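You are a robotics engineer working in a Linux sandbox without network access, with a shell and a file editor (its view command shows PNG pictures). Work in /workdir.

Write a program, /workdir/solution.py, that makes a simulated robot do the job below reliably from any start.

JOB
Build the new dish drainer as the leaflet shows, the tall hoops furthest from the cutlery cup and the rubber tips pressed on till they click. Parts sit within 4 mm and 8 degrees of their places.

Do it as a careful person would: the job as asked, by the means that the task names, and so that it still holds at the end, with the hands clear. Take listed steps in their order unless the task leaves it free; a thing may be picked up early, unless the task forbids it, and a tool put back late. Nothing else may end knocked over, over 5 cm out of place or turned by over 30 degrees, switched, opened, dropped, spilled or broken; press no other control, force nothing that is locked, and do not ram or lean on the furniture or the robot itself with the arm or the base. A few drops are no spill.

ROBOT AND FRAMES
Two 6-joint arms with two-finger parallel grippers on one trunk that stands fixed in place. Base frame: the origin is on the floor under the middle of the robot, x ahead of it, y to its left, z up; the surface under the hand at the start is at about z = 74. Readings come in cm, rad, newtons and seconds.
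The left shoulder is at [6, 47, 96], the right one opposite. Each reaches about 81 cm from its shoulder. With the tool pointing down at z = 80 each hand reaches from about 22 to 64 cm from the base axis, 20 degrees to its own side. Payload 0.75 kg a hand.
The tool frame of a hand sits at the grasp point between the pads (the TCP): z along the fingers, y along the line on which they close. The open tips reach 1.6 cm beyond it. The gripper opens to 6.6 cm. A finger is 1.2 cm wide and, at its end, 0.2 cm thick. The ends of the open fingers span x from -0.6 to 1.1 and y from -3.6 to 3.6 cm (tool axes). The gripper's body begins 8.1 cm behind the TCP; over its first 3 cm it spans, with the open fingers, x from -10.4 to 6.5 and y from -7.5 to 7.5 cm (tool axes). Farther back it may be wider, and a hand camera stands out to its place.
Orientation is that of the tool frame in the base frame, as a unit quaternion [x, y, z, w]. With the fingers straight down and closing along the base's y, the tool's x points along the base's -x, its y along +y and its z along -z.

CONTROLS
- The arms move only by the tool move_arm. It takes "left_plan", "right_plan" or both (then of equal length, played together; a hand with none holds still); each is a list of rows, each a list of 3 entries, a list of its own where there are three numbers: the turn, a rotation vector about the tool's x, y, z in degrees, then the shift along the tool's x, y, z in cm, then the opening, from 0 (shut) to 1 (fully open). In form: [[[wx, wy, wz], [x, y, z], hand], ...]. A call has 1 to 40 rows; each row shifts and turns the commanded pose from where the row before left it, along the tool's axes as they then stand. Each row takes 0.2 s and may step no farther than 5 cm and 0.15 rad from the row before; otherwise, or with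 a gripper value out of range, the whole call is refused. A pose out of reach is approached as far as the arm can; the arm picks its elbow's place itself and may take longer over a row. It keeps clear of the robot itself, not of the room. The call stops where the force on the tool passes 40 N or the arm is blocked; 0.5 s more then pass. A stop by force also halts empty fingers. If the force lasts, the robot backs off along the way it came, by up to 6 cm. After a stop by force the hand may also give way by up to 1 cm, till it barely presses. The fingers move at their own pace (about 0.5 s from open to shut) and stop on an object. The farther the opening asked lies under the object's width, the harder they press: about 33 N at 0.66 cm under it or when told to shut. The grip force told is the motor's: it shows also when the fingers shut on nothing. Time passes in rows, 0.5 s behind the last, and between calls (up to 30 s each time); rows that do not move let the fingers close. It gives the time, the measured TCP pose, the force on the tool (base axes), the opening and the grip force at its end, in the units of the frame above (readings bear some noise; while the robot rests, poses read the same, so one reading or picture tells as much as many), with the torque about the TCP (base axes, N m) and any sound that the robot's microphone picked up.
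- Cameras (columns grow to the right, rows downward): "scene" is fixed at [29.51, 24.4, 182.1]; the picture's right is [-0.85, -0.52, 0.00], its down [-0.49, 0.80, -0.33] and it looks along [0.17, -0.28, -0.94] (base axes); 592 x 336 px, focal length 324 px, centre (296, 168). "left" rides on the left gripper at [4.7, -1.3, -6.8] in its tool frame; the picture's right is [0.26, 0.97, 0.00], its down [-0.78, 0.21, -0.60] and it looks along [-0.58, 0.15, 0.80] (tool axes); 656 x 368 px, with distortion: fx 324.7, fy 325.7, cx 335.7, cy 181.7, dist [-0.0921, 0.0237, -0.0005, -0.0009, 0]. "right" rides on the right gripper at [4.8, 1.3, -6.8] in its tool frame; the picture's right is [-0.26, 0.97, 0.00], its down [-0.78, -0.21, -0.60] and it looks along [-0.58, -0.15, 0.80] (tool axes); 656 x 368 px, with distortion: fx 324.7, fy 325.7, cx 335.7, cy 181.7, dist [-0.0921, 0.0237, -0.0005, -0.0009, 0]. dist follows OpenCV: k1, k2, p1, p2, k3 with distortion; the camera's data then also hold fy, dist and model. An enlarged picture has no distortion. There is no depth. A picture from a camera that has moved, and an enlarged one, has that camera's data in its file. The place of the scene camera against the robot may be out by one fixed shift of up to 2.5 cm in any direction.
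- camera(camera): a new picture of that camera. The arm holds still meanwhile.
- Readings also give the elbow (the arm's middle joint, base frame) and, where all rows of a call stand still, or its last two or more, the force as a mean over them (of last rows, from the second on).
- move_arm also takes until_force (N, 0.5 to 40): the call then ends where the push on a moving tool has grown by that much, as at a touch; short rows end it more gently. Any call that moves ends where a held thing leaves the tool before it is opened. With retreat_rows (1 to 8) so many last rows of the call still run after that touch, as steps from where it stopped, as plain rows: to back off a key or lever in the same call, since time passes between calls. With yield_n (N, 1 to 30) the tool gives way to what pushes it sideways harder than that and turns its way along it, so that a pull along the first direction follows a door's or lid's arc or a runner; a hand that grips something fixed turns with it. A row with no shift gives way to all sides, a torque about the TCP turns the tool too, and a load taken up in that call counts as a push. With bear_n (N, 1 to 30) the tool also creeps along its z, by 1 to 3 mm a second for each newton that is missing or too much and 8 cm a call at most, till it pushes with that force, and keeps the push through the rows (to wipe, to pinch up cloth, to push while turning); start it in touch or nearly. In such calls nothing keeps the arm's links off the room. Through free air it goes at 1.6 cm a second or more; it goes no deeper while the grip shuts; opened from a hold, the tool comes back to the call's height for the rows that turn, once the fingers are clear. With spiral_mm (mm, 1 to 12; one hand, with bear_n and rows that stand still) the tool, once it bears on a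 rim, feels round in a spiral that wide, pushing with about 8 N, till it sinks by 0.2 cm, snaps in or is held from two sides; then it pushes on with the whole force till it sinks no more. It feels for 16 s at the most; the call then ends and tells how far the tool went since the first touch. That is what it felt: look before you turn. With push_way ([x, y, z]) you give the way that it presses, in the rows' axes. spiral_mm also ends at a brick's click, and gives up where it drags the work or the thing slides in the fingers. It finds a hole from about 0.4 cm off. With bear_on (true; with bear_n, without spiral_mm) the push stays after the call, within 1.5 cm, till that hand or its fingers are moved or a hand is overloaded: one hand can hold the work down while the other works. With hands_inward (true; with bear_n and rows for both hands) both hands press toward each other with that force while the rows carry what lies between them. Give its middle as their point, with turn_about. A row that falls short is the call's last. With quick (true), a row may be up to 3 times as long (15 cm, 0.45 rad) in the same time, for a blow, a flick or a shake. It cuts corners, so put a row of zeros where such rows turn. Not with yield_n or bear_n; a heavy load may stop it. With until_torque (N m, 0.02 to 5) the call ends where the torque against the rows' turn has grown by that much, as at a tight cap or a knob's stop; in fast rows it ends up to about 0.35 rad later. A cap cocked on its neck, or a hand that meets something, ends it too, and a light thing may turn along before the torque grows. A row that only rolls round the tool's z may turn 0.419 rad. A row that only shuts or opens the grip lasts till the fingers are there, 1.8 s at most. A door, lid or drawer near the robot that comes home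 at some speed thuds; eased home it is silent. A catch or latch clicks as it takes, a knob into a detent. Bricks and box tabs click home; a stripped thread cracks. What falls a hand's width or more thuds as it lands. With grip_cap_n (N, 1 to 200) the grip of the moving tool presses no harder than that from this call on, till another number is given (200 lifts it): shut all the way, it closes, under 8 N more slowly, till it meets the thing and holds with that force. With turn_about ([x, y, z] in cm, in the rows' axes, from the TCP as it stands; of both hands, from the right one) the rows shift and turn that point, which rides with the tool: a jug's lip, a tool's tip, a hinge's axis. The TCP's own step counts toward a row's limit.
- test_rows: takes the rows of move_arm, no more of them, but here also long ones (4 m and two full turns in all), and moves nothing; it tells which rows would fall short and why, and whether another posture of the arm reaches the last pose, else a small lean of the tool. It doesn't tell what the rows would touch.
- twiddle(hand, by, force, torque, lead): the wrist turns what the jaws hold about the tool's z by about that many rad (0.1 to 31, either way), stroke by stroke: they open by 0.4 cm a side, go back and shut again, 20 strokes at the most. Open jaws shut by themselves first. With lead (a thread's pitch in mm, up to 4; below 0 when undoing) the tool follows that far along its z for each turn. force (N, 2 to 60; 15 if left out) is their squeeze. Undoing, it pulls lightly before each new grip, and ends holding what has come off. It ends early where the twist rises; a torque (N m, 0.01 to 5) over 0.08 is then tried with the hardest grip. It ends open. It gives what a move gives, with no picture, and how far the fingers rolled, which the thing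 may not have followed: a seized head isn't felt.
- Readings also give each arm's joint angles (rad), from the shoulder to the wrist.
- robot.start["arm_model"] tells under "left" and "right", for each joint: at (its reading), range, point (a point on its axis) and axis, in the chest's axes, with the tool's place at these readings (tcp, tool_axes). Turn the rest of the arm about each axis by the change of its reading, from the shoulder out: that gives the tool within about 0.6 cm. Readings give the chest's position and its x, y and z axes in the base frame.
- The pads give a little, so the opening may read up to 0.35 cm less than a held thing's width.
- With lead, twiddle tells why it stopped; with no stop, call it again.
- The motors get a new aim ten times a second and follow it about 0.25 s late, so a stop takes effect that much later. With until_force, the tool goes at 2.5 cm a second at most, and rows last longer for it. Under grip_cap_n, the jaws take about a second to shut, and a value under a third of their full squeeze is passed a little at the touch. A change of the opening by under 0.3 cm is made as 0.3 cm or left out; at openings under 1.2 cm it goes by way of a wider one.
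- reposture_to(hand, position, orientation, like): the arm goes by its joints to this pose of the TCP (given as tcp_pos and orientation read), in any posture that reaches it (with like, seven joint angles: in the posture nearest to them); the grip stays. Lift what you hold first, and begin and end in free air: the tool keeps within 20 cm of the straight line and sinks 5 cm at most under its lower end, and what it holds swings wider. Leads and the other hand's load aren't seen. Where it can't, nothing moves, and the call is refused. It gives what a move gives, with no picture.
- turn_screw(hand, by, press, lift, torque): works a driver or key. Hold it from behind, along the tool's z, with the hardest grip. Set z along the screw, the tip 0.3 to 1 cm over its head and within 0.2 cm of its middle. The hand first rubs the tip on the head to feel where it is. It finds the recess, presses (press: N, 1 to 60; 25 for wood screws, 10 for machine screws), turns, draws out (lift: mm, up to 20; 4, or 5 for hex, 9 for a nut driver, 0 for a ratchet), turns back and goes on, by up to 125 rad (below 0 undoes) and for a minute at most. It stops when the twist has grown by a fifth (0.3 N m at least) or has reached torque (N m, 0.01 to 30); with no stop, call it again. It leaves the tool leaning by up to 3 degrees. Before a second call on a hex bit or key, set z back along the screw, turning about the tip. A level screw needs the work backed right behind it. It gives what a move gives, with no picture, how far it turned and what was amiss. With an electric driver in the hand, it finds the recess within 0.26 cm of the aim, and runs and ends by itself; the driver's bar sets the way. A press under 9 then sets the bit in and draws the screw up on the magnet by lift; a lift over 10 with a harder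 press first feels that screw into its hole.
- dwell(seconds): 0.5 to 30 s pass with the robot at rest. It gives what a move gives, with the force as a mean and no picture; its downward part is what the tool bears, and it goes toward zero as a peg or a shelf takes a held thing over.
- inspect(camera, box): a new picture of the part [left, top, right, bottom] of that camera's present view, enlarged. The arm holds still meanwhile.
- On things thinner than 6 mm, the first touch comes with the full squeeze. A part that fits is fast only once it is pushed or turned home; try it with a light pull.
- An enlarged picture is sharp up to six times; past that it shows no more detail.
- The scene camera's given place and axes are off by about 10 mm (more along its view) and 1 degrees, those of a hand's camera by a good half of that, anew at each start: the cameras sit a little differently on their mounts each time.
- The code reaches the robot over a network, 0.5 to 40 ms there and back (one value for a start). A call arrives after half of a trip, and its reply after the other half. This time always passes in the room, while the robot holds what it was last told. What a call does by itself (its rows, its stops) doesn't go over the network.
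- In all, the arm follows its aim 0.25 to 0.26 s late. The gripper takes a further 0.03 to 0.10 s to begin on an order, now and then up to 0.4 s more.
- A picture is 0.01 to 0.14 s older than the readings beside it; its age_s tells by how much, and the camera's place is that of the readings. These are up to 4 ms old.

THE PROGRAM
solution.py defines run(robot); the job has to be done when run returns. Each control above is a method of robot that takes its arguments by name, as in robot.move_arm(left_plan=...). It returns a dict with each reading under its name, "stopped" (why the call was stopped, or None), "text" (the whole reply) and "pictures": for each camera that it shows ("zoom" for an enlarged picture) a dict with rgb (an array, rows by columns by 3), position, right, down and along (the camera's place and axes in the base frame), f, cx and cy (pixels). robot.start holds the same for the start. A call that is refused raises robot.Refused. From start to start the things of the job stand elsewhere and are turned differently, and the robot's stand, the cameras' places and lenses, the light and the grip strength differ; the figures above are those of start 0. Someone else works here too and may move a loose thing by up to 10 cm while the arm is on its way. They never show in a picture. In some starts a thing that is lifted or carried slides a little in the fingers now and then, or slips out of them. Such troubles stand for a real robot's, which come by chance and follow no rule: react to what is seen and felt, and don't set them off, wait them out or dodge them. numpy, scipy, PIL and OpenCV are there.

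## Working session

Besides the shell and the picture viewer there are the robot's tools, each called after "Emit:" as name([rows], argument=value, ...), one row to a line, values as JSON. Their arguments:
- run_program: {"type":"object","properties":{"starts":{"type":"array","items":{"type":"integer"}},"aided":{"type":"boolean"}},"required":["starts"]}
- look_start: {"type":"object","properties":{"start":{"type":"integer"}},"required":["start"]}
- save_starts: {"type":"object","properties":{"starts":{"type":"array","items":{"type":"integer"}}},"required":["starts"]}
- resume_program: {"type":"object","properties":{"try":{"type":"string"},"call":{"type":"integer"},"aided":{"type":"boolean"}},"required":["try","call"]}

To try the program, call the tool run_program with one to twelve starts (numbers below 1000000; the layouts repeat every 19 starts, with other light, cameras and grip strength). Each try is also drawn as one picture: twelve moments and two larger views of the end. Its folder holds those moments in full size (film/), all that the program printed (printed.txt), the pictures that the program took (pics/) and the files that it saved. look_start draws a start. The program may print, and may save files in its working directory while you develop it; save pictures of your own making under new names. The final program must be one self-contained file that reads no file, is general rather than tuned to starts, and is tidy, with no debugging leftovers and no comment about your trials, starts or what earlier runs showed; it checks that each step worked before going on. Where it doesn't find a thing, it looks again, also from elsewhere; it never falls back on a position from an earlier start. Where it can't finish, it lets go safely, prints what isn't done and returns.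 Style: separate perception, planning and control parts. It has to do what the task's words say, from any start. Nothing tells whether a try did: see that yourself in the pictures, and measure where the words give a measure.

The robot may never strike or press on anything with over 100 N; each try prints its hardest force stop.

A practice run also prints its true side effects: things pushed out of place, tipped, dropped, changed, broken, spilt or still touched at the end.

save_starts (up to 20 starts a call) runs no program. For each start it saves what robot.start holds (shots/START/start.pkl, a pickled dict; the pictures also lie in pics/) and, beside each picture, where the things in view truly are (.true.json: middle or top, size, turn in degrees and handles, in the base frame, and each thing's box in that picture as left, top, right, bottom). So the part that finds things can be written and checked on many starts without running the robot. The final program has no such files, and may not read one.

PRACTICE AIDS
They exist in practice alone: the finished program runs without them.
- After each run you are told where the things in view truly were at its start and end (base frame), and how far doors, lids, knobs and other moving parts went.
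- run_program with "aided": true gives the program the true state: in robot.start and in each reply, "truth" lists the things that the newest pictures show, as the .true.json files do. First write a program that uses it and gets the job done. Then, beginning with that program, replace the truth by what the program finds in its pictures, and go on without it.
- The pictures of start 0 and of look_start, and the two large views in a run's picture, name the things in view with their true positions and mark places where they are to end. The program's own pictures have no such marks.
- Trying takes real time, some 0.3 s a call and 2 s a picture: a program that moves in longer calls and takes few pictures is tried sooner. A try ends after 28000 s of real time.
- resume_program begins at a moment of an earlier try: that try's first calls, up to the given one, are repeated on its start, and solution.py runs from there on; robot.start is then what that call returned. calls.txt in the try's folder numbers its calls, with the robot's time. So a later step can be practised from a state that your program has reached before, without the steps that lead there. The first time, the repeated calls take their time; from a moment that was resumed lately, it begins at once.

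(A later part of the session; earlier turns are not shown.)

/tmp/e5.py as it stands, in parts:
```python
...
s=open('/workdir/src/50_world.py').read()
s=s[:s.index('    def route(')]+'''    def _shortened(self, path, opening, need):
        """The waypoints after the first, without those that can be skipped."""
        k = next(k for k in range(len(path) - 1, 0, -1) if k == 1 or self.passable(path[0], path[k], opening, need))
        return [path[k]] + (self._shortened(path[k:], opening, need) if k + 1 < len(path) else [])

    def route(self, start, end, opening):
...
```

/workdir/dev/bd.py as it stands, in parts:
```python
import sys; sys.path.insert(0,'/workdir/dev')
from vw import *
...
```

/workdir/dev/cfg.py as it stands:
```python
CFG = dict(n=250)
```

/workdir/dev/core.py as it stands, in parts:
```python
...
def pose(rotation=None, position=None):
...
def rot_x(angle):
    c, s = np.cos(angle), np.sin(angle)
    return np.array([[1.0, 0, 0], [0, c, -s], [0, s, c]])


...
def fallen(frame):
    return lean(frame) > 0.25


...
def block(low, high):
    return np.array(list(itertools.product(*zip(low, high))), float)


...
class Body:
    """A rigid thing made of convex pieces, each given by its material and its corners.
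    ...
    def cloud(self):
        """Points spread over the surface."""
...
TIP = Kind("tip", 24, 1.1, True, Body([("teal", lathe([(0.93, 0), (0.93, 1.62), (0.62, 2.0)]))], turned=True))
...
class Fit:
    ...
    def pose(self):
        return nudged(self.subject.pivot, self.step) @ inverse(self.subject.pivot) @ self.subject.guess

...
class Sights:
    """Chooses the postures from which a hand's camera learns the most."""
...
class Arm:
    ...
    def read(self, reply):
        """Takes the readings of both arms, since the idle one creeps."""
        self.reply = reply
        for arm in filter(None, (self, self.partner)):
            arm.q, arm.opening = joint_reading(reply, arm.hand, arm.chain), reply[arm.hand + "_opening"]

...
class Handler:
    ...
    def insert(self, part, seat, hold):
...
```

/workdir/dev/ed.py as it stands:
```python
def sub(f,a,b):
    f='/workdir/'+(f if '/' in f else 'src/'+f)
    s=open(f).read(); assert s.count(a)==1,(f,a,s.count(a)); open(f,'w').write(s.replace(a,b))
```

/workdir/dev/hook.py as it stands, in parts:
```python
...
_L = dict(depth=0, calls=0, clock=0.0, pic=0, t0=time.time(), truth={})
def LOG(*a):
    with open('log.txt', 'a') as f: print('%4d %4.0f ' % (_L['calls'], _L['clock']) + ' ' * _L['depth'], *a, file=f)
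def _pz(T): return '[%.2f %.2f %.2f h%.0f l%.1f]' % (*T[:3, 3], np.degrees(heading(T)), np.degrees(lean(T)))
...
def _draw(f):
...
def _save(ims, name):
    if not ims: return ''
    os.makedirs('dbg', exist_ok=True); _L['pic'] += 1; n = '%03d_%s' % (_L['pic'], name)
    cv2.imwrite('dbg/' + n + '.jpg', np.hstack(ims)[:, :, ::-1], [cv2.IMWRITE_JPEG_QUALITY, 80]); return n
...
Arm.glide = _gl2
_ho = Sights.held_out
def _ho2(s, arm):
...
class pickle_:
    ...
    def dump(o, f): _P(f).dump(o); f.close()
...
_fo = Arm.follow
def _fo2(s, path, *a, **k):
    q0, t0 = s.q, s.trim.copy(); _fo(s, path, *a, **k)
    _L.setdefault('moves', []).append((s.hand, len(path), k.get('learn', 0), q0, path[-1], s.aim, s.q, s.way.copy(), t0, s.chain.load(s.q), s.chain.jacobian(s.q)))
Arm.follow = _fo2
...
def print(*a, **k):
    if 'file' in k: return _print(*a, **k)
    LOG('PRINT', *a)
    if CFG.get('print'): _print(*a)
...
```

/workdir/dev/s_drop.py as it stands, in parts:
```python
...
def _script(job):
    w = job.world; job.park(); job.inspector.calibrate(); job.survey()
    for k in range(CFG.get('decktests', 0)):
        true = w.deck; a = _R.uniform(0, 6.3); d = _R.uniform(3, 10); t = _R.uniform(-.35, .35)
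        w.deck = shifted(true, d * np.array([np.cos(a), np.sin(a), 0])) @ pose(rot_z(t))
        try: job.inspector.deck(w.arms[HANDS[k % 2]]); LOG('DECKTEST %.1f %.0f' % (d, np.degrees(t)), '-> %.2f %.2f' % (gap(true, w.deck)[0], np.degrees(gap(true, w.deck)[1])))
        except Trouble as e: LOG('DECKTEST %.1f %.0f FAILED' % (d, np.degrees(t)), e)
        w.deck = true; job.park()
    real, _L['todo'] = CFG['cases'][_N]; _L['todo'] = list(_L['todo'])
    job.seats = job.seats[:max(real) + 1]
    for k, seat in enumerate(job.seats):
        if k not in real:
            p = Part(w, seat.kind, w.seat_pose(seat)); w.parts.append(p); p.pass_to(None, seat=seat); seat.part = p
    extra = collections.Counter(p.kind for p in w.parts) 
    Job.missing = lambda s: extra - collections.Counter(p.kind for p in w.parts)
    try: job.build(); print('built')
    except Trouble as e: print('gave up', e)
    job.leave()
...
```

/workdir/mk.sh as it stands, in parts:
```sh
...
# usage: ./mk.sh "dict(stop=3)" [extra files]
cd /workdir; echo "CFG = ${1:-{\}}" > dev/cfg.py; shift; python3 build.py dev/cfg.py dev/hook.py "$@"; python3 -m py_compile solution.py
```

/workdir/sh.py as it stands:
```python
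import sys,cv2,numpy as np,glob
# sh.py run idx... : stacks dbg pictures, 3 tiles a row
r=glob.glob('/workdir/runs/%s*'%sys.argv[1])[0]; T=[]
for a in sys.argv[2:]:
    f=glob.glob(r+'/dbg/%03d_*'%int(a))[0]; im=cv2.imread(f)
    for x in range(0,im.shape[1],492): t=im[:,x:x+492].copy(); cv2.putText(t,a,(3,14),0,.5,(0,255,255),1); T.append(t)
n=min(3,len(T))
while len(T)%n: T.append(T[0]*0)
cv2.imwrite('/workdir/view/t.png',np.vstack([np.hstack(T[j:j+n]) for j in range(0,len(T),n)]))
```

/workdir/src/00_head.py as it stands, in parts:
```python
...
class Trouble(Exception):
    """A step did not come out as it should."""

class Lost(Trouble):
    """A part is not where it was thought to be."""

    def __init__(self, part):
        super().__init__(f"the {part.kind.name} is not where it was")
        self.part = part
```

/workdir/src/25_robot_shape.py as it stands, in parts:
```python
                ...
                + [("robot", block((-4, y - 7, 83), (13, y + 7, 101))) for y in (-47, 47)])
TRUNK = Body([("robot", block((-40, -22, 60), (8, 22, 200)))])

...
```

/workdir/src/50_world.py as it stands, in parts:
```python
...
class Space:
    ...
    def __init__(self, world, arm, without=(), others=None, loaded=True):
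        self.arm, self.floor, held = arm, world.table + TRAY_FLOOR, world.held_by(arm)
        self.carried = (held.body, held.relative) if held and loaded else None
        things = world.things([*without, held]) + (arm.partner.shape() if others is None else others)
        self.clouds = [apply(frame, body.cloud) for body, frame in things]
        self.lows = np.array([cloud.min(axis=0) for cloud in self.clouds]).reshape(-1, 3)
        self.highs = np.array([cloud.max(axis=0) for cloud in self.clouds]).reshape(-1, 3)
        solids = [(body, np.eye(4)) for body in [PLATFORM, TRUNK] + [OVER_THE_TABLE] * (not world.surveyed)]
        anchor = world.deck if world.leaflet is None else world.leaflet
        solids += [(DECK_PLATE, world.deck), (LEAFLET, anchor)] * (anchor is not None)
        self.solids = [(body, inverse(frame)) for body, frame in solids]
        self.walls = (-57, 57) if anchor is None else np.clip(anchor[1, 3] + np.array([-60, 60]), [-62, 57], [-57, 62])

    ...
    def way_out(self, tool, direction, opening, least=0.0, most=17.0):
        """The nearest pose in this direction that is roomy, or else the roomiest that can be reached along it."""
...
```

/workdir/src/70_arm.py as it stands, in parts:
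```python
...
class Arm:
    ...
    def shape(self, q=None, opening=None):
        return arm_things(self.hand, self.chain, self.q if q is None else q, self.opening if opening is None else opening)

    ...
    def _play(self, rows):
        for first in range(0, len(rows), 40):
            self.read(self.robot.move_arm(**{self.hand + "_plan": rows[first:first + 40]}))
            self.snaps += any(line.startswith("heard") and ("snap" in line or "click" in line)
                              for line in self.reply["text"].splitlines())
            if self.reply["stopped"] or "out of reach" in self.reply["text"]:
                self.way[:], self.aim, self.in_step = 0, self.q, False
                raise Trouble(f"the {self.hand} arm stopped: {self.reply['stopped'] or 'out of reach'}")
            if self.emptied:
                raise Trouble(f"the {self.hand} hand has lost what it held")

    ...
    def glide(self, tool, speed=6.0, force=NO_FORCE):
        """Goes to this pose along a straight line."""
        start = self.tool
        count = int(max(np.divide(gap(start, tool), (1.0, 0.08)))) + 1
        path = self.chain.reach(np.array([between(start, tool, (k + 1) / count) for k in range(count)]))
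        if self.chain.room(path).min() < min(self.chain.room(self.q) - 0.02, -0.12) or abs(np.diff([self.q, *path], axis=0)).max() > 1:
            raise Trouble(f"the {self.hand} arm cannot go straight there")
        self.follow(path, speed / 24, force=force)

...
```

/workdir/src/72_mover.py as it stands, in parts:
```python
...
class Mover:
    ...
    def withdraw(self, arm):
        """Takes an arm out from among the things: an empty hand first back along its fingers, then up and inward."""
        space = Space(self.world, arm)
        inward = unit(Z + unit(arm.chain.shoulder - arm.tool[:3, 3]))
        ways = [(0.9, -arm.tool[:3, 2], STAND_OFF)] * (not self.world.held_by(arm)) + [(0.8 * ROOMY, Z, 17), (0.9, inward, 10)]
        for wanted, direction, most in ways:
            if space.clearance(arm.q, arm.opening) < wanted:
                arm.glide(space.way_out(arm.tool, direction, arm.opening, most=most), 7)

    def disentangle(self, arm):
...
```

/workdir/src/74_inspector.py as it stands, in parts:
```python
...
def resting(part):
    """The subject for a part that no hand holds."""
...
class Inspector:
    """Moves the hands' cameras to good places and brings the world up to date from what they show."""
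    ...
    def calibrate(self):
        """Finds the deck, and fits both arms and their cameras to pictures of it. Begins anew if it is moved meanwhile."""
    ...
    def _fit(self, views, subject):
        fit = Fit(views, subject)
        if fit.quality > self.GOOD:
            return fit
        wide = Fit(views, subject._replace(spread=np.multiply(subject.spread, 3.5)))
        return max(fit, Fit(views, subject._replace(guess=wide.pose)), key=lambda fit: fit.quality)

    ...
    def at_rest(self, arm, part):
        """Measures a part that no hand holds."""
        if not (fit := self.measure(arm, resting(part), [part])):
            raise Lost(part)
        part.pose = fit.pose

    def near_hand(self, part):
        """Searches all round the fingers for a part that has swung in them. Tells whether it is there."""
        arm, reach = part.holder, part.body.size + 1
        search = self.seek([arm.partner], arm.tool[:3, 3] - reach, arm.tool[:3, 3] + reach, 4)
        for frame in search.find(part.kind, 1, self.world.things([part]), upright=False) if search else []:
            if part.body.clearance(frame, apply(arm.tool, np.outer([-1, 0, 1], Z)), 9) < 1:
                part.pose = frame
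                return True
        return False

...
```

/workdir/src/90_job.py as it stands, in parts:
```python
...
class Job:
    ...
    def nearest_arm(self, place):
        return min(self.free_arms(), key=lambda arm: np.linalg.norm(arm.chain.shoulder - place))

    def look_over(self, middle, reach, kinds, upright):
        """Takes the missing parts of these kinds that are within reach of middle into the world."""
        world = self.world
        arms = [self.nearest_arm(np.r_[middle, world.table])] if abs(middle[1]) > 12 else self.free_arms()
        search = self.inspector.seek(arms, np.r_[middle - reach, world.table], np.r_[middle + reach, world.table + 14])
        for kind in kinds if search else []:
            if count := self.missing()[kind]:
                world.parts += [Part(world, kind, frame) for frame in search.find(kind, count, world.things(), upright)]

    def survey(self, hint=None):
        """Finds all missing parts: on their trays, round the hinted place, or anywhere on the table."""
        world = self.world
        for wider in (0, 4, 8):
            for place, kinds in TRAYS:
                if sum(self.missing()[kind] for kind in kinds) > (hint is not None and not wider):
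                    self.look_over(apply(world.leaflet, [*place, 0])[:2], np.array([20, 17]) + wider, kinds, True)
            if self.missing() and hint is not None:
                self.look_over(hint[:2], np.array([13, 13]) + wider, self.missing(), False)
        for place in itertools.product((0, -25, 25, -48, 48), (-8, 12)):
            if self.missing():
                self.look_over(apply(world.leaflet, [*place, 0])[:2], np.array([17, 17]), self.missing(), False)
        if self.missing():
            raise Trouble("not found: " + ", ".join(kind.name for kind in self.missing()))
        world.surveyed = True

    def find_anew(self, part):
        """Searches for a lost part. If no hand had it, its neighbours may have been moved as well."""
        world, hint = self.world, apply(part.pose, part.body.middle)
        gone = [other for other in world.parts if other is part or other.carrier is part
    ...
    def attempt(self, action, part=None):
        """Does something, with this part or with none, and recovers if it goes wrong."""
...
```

```bash
cd /workdir; cat > /tmp/e.py <<'EOF'
import sys; sys.path.insert(0,'/workdir/dev')
from ed import sub
sub('25_robot_shape.py','''TRUNK = Body(''','''PLATFORM_EDGE = Body([("robot", block((17, -60, 82), (18.8, 60, 84.1)))], 1.0)
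TRUNK = Body(''')
sub('50_world.py','''        things = world.things([*without, held]) + (arm.partner.shape() if others is None else others)
''','''        others = arm.partner.shape() if others is None else others
        things = [*world.things([*without, held]), *others, (PLATFORM_EDGE, np.eye(4))]
''')
sub('50_world.py','''        self.lows = np.array([cloud.min(axis=0) for cloud in self.clouds]).reshape(-1, 3)
        self.highs = np.array([cloud.max(axis=0) for cloud in self.clouds]).reshape(-1, 3)
''','''        self.lows = np.array([cloud.min(axis=0) for cloud in self.clouds])
        self.highs = np.array([cloud.max(axis=0) for cloud in self.clouds])
''')
sub('00_head.py','''class Lost(Trouble):''','''class OutOfReach(Trouble):
    """An arm cannot go where it was sent."""


class Lost(Trouble):''')
sub('70_arm.py','''                raise Trouble(f"the {self.hand} arm stopped: {self.reply['stopped'] or 'out of reach'}")
''','''                if self.reply["stopped"]:
                    raise Trouble(f"the {self.hand} arm was stopped: {self.reply['stopped']}")
                raise OutOfReach(f"the {self.hand} arm fell short")
''')
sub('70_arm.py','''raise Trouble(f"the {self.hand} arm cannot go straight there")''','''raise OutOfReach(f"the {self.hand} arm cannot go straight there")''')
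sub('72_mover.py','''                arm.glide(space.way_out(arm.tool, direction, arm.opening, most=most), 7)
''','''                with contextlib.suppress(OutOfReach):
                    arm.glide(space.way_out(arm.tool, direction, arm.opening, most=most), 7)
''')
sub('dev/hook.py','''    q0, t0 = s.q, s.trim.copy(); _fo(s, path, *a, **k)
''','''    q0, t0, a0 = s.q, s.trim.copy(), s.aim
    try: _fo(s, path, *a, **k)
    except Trouble:
        LOG('FOLLOW FAILED', s.hand, 'from', q0, 'aim', a0, 'path', np.array(path)[[0, -1]].round(2).tolist(), len(path), 'at', s.q); raise
''')
EOF
python3 /tmp/e.py; ./mk.sh "dict(keepsearch=1,keep=.45,decktests=0,cases={127:([6,7],[6,7])})" dev/s_drop.py; ./ln.sh 045_start139 197 345 230 | grep -v "park\|settle" | head -70; ./ln.sh 045_start130 290 366 200 | grep -v park
```

```text
 197 421 X hand_over injected drop 
 197 421 PRINT Looking again, as injected drop.
 197 421 > recover post[64.18 -27.90 89.44 h-88 l13.1] False
 198 422 > find_anew post[64.18 -27.90 89.44 h-88 l13.1]
 205 431 = measure right 0.80 1 -> fit q1.00 n67 v1 d0.043 step [ 0. 0. -0.] [ 0.01 0.02 -0. ] 010_measure
 205 431 = deck right -> 0.03 
 205 431 > survey 
 218 462 find post 1 of 1 [55.61 -29.05 80.46 h-76 l117.5] 011_find
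 218 462 = choose seat post -> post[55.61 -29.05 80.46 h-76 l117.5] plan 2.1 r(-0.2,0.0,3.9 p119 l0 c0.1) pass l(-0.1,0.1,10.0 p30 l0 c0.0) 
 218 462 > pick post[55.61 -29.05 80.46 h-76 l117.5] r(-0.2,0.0,3.9 p119 l0 c0.1)
 222 471 = glance post[55.62 -29.10 80.47 h-22 l117.7] -> True fit q1.55 n82 v1 d0.167 step [-0.1 0.4 -0.5] [ 0. -0.02 0. ] 012_glance
 225 475 gripped right 1.22
 227 478 = choose seat post -> post[55.54 -29.13 86.17 h-22 l117.9] plan 2.0 r(-0.2,-0.2,3.9 p119 l0 c0.0) pass l(-0.1,-0.0,10.0 p30 l0 c0.0) 
 227 478 > hand_over post[55.54 -29.13 86.17 h-22 l117.9] l(-0.1,-0.0,10.0 p30 l0 c0.0)
 236 500 = measure left -> fit q1.18 n213 v4 d0.104 step [ 0.3 -1. 0.4] [-0.13 0.11 0.11] 013_measure
 236 500 = in_hand post[40.53 -6.81 97.57 h128 l95.6] -> 
 243 509 gripped left 1.25
 245 512 = choose seat post -> post[40.54 -6.85 97.65 h128 l95.6] plan 0.2 l(-0.1,-0.0,9.9 p30 l0 c0.0) insert l(-0.1,-0.0,9.9 p30 l0 c0.0) 
 245 512 > insert post[40.54 -6.85 97.65 h128 l95.6] seat post l(-0.1,-0.0,9.9 p30 l0 c0.0)
 249 526 = measure right 0.80 1 -> fit q1.00 n57 v1 d0.041 step [-0. 0. 0.] [ 0.04 0.03 -0.01] 014_measure
 249 526 = deck right -> 0.05 
 256 538 = measure right -> fit q1.53 n183 v3 d0.069 step [-0.4 0.4 0.2] [-0.02 -0.03 -0.29] 015_measure
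 256 538 = in_hand post[61.66 11.53 82.84 h108 l0.4] -> 
 261 544 = _line_up post[61.55 11.32 77.34 h108 l0.2] -> 0.02 
 264 548 bear 4 off [ 0.22 -0.14 -0. ] F [3.1, -3.5, 7.7] turn 0.8
 265 549 bear 7 off [ 0.16 -0.03 -0.03] F [8.6, -4.4, 11.2] turn 0.5
 274 563 = measure right -> fit q1.72 n164 v4 d0.076 step [ 0.4 1.9 -0.3] [-0.23 -0. -0.22] 016_measure
 275 569 = _lower post[61.65 11.29 76.81 h108 l1.2] -> False 
 275 569 LOWERED post False 0.11 1.43
 276 570 X insert the post did not go in 
 276 570 PRINT Looking again, as the post did not go in.
 276 570 > recover post[61.82 11.26 79.28 h108 l0.6] False
 277 572 = choose seat post -> post[61.84 11.25 79.37 h108 l0.5] plan 0.2 l(-0.1,-0.1,9.4 p32 l0 c0.0) insert l(-0.1,-0.1,9.4 p32 l0 c0.0) 
 277 572 > insert post[61.84 11.25 79.37 h108 l0.5] seat post l(-0.1,-0.1,9.4 p32 l0 c0.0)
 280 576 = measure right 0.80 1 -> fit q0.92 n52 v1 d0.048 step [ 0. -0. -0.] [-0.01 -0. -0. ] 017_measure
 280 576 = deck right -> 0.03 
 287 591 = measure right -> fit q1.49 n182 v3 d0.056 step [ 0. -0.2 0.3] [0.01 0.05 0.15] 018_measure
 287 591 = in_hand post[61.91 11.22 82.39 h108 l0.9] -> 
 298 608 = _line_up post[61.62 11.33 77.32 h108 l0.1] -> 0.06 
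 301 612 bear 4 off [ 0.02 0.01 -0.06] F [-4.2, 4.0, 7.2] turn 0.5
 302 612 bear 7 off [ 0.03 0.02 -0.01] F [7.2, -4.1, 12.2] turn 0.5
 309 629 = measure right -> fit q1.74 n159 v3 d0.065 step [-0.6 0.7 0.2] [-0.19 -0.1 -0.32] 019_measure
 309 629 = _lower post[61.61 11.37 76.88 h108 l0.7] -> False 
 309 629 LOWERED post False 0.05 1.51
 310 630 X insert the post did not go in 
 310 630 PRINT Looking again, as the post did not go in.
 310 630 > recover post[61.46 11.39 79.01 h108 l0.8] False
 311 632 = choose seat post -> post[61.49 11.34 79.07 h108 l0.8] plan 0.2 l(-0.1,-0.1,9.1 p32 l0 c0.0) insert l(-0.1,-0.1,9.1 p32 l0 c0.0) 
 311 632 > insert post[61.49 11.34 79.07 h108 l0.8] seat post l(-0.1,-0.1,9.1 p32 l0 c0.0)
 314 636 = measure right 0.80 1 -> fit q1.00 n63 v1 d0.046 step [ 0. 0. -0.] [ 0. 0. -0.] 020_measure
 314 636 = deck right -> 0.01 
 322 653 = measure right -> fit q1.71 n165 v3 d0.063 step [ 0.7 -0.3 -0.1] [0.14 0.02 0.14] 021_measure
 322 653 = in_hand post[61.70 11.18 82.41 h108 l1.0] -> 
 328 662 = _line_up post[61.62 11.26 77.36 h108 l0.2] -> 0.07 
 330 665 bear 4 off [-0.01 0.09 -0.39] F [3.3, -0.1, 6.5] turn 0.3
 332 667 bear 4 off [ 0.09 -0.11 -0.04] F [-1.7, 0.8, 7.2] turn 0.9
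 333 668 bear 7 off [ 0.08 -0.05 0. ] F [3.7, -3.1, 11.3] turn 0.7
 341 684 = measure right -> fit q1.81 n160 v3 d0.068 step [-0.2 1.9 0. ] [-0.11 0.02 -0.14] 022_measure
 341 684 = _lower post[61.57 11.40 76.85 h108 l1.3] -> False 
 341 684 LOWERED post False 0.18 1.48
 342 686 X insert the post did not go in 
 342 686 PRINT Looking again, as the post did not go in.
 342 686 > recover post[61.59 11.54 79.07 h108 l1.5] False
 343 687 = choose seat post -> post[61.59 11.54 79.15 h108 l1.5] plan 0.2 l(-0.1,-0.1,9.1 p34 l0 c0.0) insert l(-0.1,-0.1,9.1 p34 l0 c0.0) 
 343 687 > insert post[61.59 11.54 79.15 h108 l1.5] seat post l(-0.1,-0.1,9.1 p34 l0 c0.0)
 291 594 = glance tip[40.69 -44.94 74.33 h126 l0.2] -> True fit q1.14 n40 v1 d0.073 step [ 0. 0. -0.1] [ 0.02 -0.01 0. ] 017_glance
 298 601 gripped right 1.57
 299 603 = choose seat tip -> tip[40.66 -44.97 76.87 h126 l0.2] plan 0.7 r(0.3,-0.0,1.6 p40 l0 c0.0) insert r(0.3,-0.0,1.6 p40 l0 c0.0) 
 299 603 > insert tip[40.66 -44.97 76.87 h126 l0.2] seat tip r(0.3,-0.0,1.6 p40 l0 c0.0)
 301 612 DROP at [ 47.6 -37.4 96.3]
 304 616 X insert injected drop 
 304 616 PRINT Looking again, as injected drop.
 304 616 > recover tip[48.13 -37.54 94.06 h143 l2.7] False
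 305 617 > find_anew tip[48.15 -37.52 94.07 h143 l2.7]
 310 628 = measure right 0.80 1 -> fit q0.94 n51 v1 d0.046 step [ 0. -0. -0.] [-0.02 -0.04 0. ] 018_measure
 310 628 = deck right -> 0.05 
 310 628 > survey 
 322 656 find tip 1 of 1 [44.13 -35.19 75.99 h102 l175.2] 019_find
 322 656 = choose seat tip -> tip[40.86 -39.42 74.36 h116 l0.2] plan 0.7 r(0.2,0.0,1.4 p40 l0 c0.2) insert r(0.2,0.0,1.4 p40 l0 c0.0) 
 322 656 > pick tip[40.86 -39.42 74.36 h116 l0.2] r(0.2,0.0,1.4 p40 l0 c0.2)
 326 675 = glance tip[40.86 -39.42 74.36 h-79 l0.2] -> False fit q0.00 n47 v1 d0.246 step [-0. -0. 0.] [-0. 0. 0.] 020_glance
 336 693 = measure right -> fit q0.00 n106 v2 d0.288 step [-0. 0. -0.] [ 0. 0. -0.] 021_measure
 336 693 X at_rest the tip is not where it was 
 336 693 X pick the tip is not where it was 
 336 693 PRINT Looking again, as the tip is not where it was.
 336 693 > recover tip[40.86 -39.42 74.36 h-79 l0.2] True
 336 693 > find_anew tip[40.86 -39.42 74.36 h-79 l0.2]
 340 701 = measure right 0.80 1 -> fit q0.94 n51 v1 d0.055 step [-0. -0. -0.1] [ 0. 0.01 -0. ] 022_measure
 340 701 = deck right -> 0.04 
 340 701 > survey 
 352 731 find handle 2 of 2 [43.72 15.02 74.43 h-179 l0.6] [59.13 15.24 74.45 h1 l0.9] 
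 352 731 find tall hoop 4 of 4 [43.55 32.34 74.36 h-179 l0.7] [58.91 32.43 74.38 h-179 l0.4] [59.02 23.83 74.38 h-179 l0.4] [43.65 23.69 74.36 h1 l0.2] 
 352 731 find low hoop 4 of 4 [58.96 28.12 74.37 h-179 l0.8] [43.55 27.97 74.34 h1 l0.2] [59.05 19.53 74.41 h1 l0.9] [43.69 19.37 74.36 h1 l0.3] 
 365 769 find cup 1 of 1 [52.45 -36.22 74.32 h179 l0.5] 
 365 769 find sponge dish 1 of 1 [48.57 -48.14 74.27 h179 l0.9] 
 365 769 find divider 1 of 1 [57.76 -48.54 74.33 h91 l1.1] 
 365 769 find tip 2 of 3 [40.95 -33.90 74.33 h88 l0.1] [44.11 -35.17 74.33 h-147 l0.2] 023_find
```

```bash
cd /workdir; python3 sh.py 045_start139 011 015 016 019; python3 - <<'EOF'
from PIL import Image
print(Image.open('/workdir/view/t.png').size)
EOF
```

```text
(1476, 1656)
```

View /workdir/view/t.png

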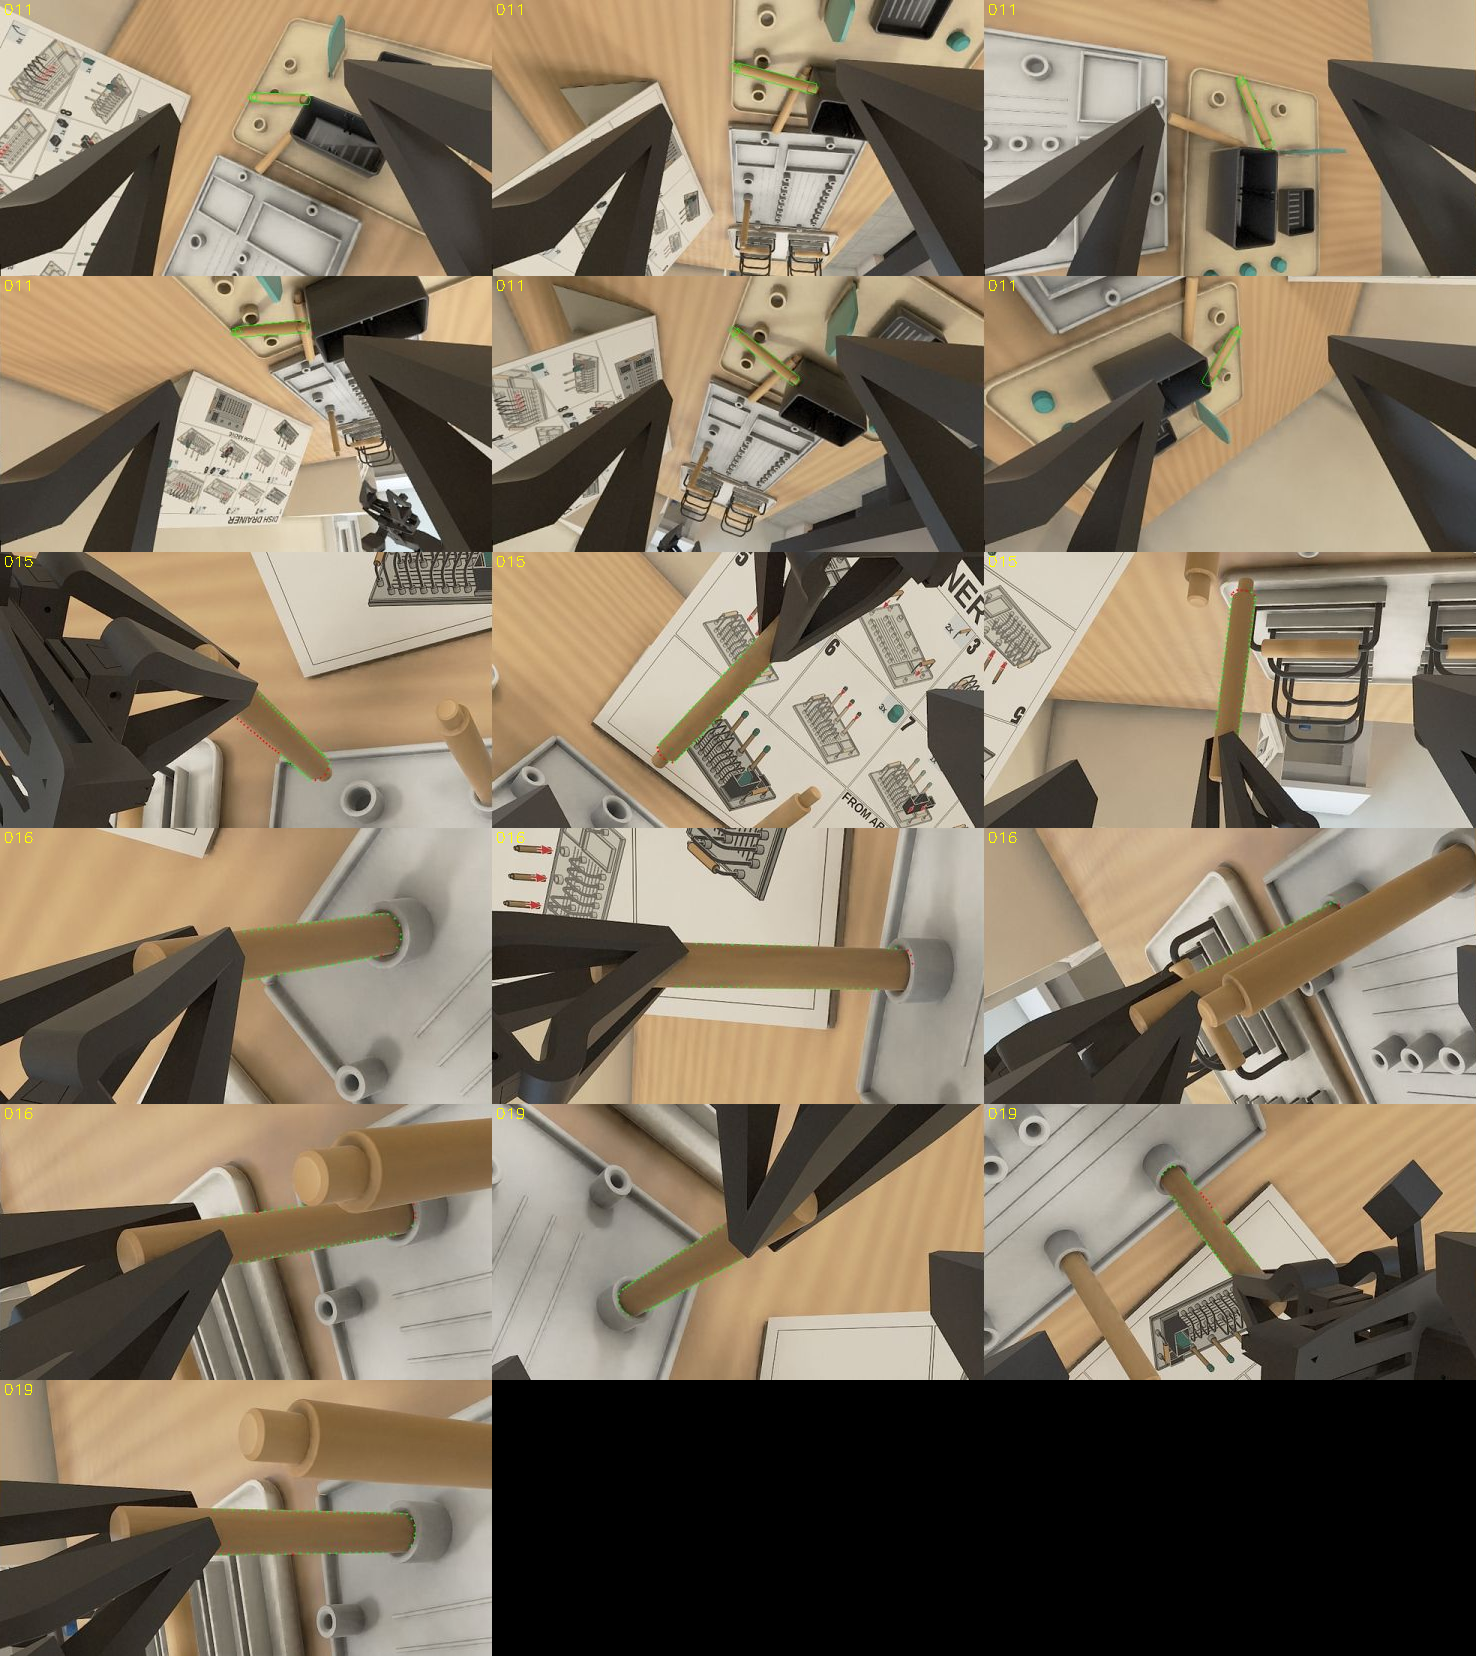

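```bash
cd /workdir; python3 sh.py 045_start130 019 023
```

```text
(no output)
```

View /workdir/view/t.png

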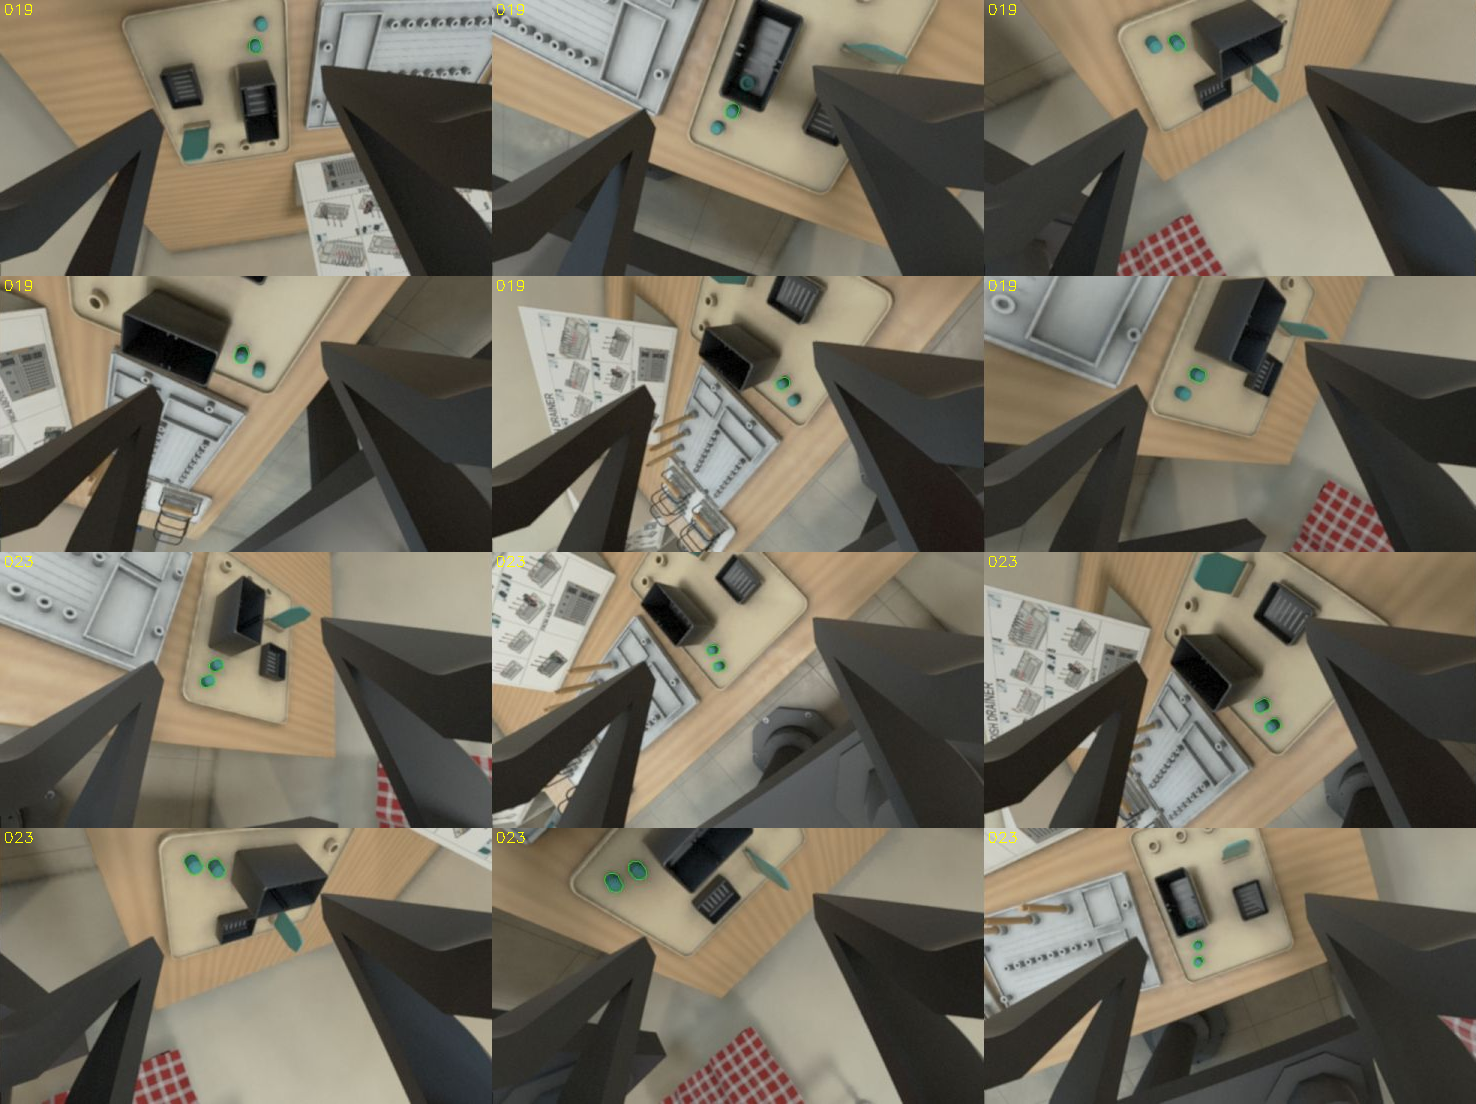

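```bash
cd /workdir; cat > /tmp/e.py <<'EOF'
import sys; sys.path.insert(0,'/workdir/dev')
from ed import sub
sub('74_inspector.py','''        part.pose = fit.pose

    def near_hand''','''        part.pose = fit.pose
        return fit

    def which_way_round(self, arm, part):
        """Looks closely at a post or a tip that may have tumbled, since from afar its two ends are much alike."""
        fit = self.at_rest(arm, part)
        part.pose = fit.pose @ pose(rot_x(np.pi), 0.96 * part.body.high[2] * Z)
        reverse = self._fit(fit.views, resting(part))
        part.pose = (reverse if reverse.quality > fit.quality + (0 if fallen(fit.pose) else 0.1) else fit).pose

    def near_hand''')
sub('90_job.py','''        world = self.world
        for wider in (0, 4, 8):''','''        world, known = self.world, list(self.world.parts)
        for wider in (0, 4, 8):''')
sub('90_job.py','''        world.surveyed = True
''','''        world.surveyed = True
        for part in world.parts:
            if part not in known and (part.kind is TIP and hint is not None or part.body.turned and fallen(part.pose)):
                self.inspector.which_way_round(self.nearest_arm(part.pose[:3, 3]), part)
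''')
sub('dev/hook.py','''_ho = Sights.held_out''','''_ww = Inspector.which_way_round
def _ww2(s, arm, part):
    fits = []; f0 = s._fit
    s._fit = lambda *a: fits.append(f0(*a)) or fits[-1]
    before = _pz(part.pose)
    try: _ww(s, arm, part)
    finally: del s._fit
    pickle.dump((fits[-2].views, fits[-2].subject), open('way_%03d.pkl' % (_L['pic'] + 1), 'wb'))
    LOG('PRINT WAY', part.kind.name, before, '->', _pz(part.pose), '%.2f %.2f' % (fits[-2].quality, fits[-1].quality), _save(_draw(fits[-2])[:3] + _draw(fits[-1])[:3], 'way'))
Inspector.which_way_round = _ww2
_ho = Sights.held_out''')
EOF
python3 /tmp/e.py; sed -n 23,41p src/15_body.py; python3 - <<'EOF'
s=open('/workdir/dev/s_drop.py').read()
s=s.replace("job.inspector.calibrate(); job.survey()","job.inspector.calibrate(); job.attempt(lambda: job.survey(np.zeros(3) if CFG.get('hint') else None))")
open('/workdir/dev/s_drop.py','w').write(s)
EOF
./mk.sh "dict(keepsearch=1,keep=.45,hint=1,decktests=0,cases={127:([6,7],[6,7]),139:([10,11,12],[10,11,12]),121:([10,11,12],[10,11,12]),122:([10,11,12],[10,11,12]),133:([10,11,12,13,14,15],[13,14,15]),129:([10,11,12,13,14,15],[10,13,14,15]),132:([10,11,12,13,14,15],[11,13,14,15]),137:([10,11,12,13,14,15],[12,13,14,15])})" dev/s_drop.py
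```

```text
class Body:
    """A rigid thing made of convex pieces, each given by its material and its corners.

    Its marks are the points by which its pose is judged: the corners of its box, or the ends of its axis.
    """

    def __init__(self, pieces, spacing=0.4, hollow=False, turned=False):
        self.materials = [material for material, _ in pieces]
        self.pieces = [corners for _, corners in pieces]
        self.corners = np.vstack(self.pieces)
        ends = np.cumsum([len(corners) for corners in self.pieces])
        self.spans = [slice(end - len(corners), end) for end, corners in zip(ends, self.pieces)]
        self.low, self.high = self.corners.min(axis=0), self.corners.max(axis=0)
        self.middle, self.box = (self.low + self.high) / 2, block(self.low, self.high)
        self.marks = self.box * Z if turned else self.box
        self.feet, self.size = self.marks[::2], np.linalg.norm(self.high - self.low)
        self.spacing, self.hollow = spacing, hollow
```

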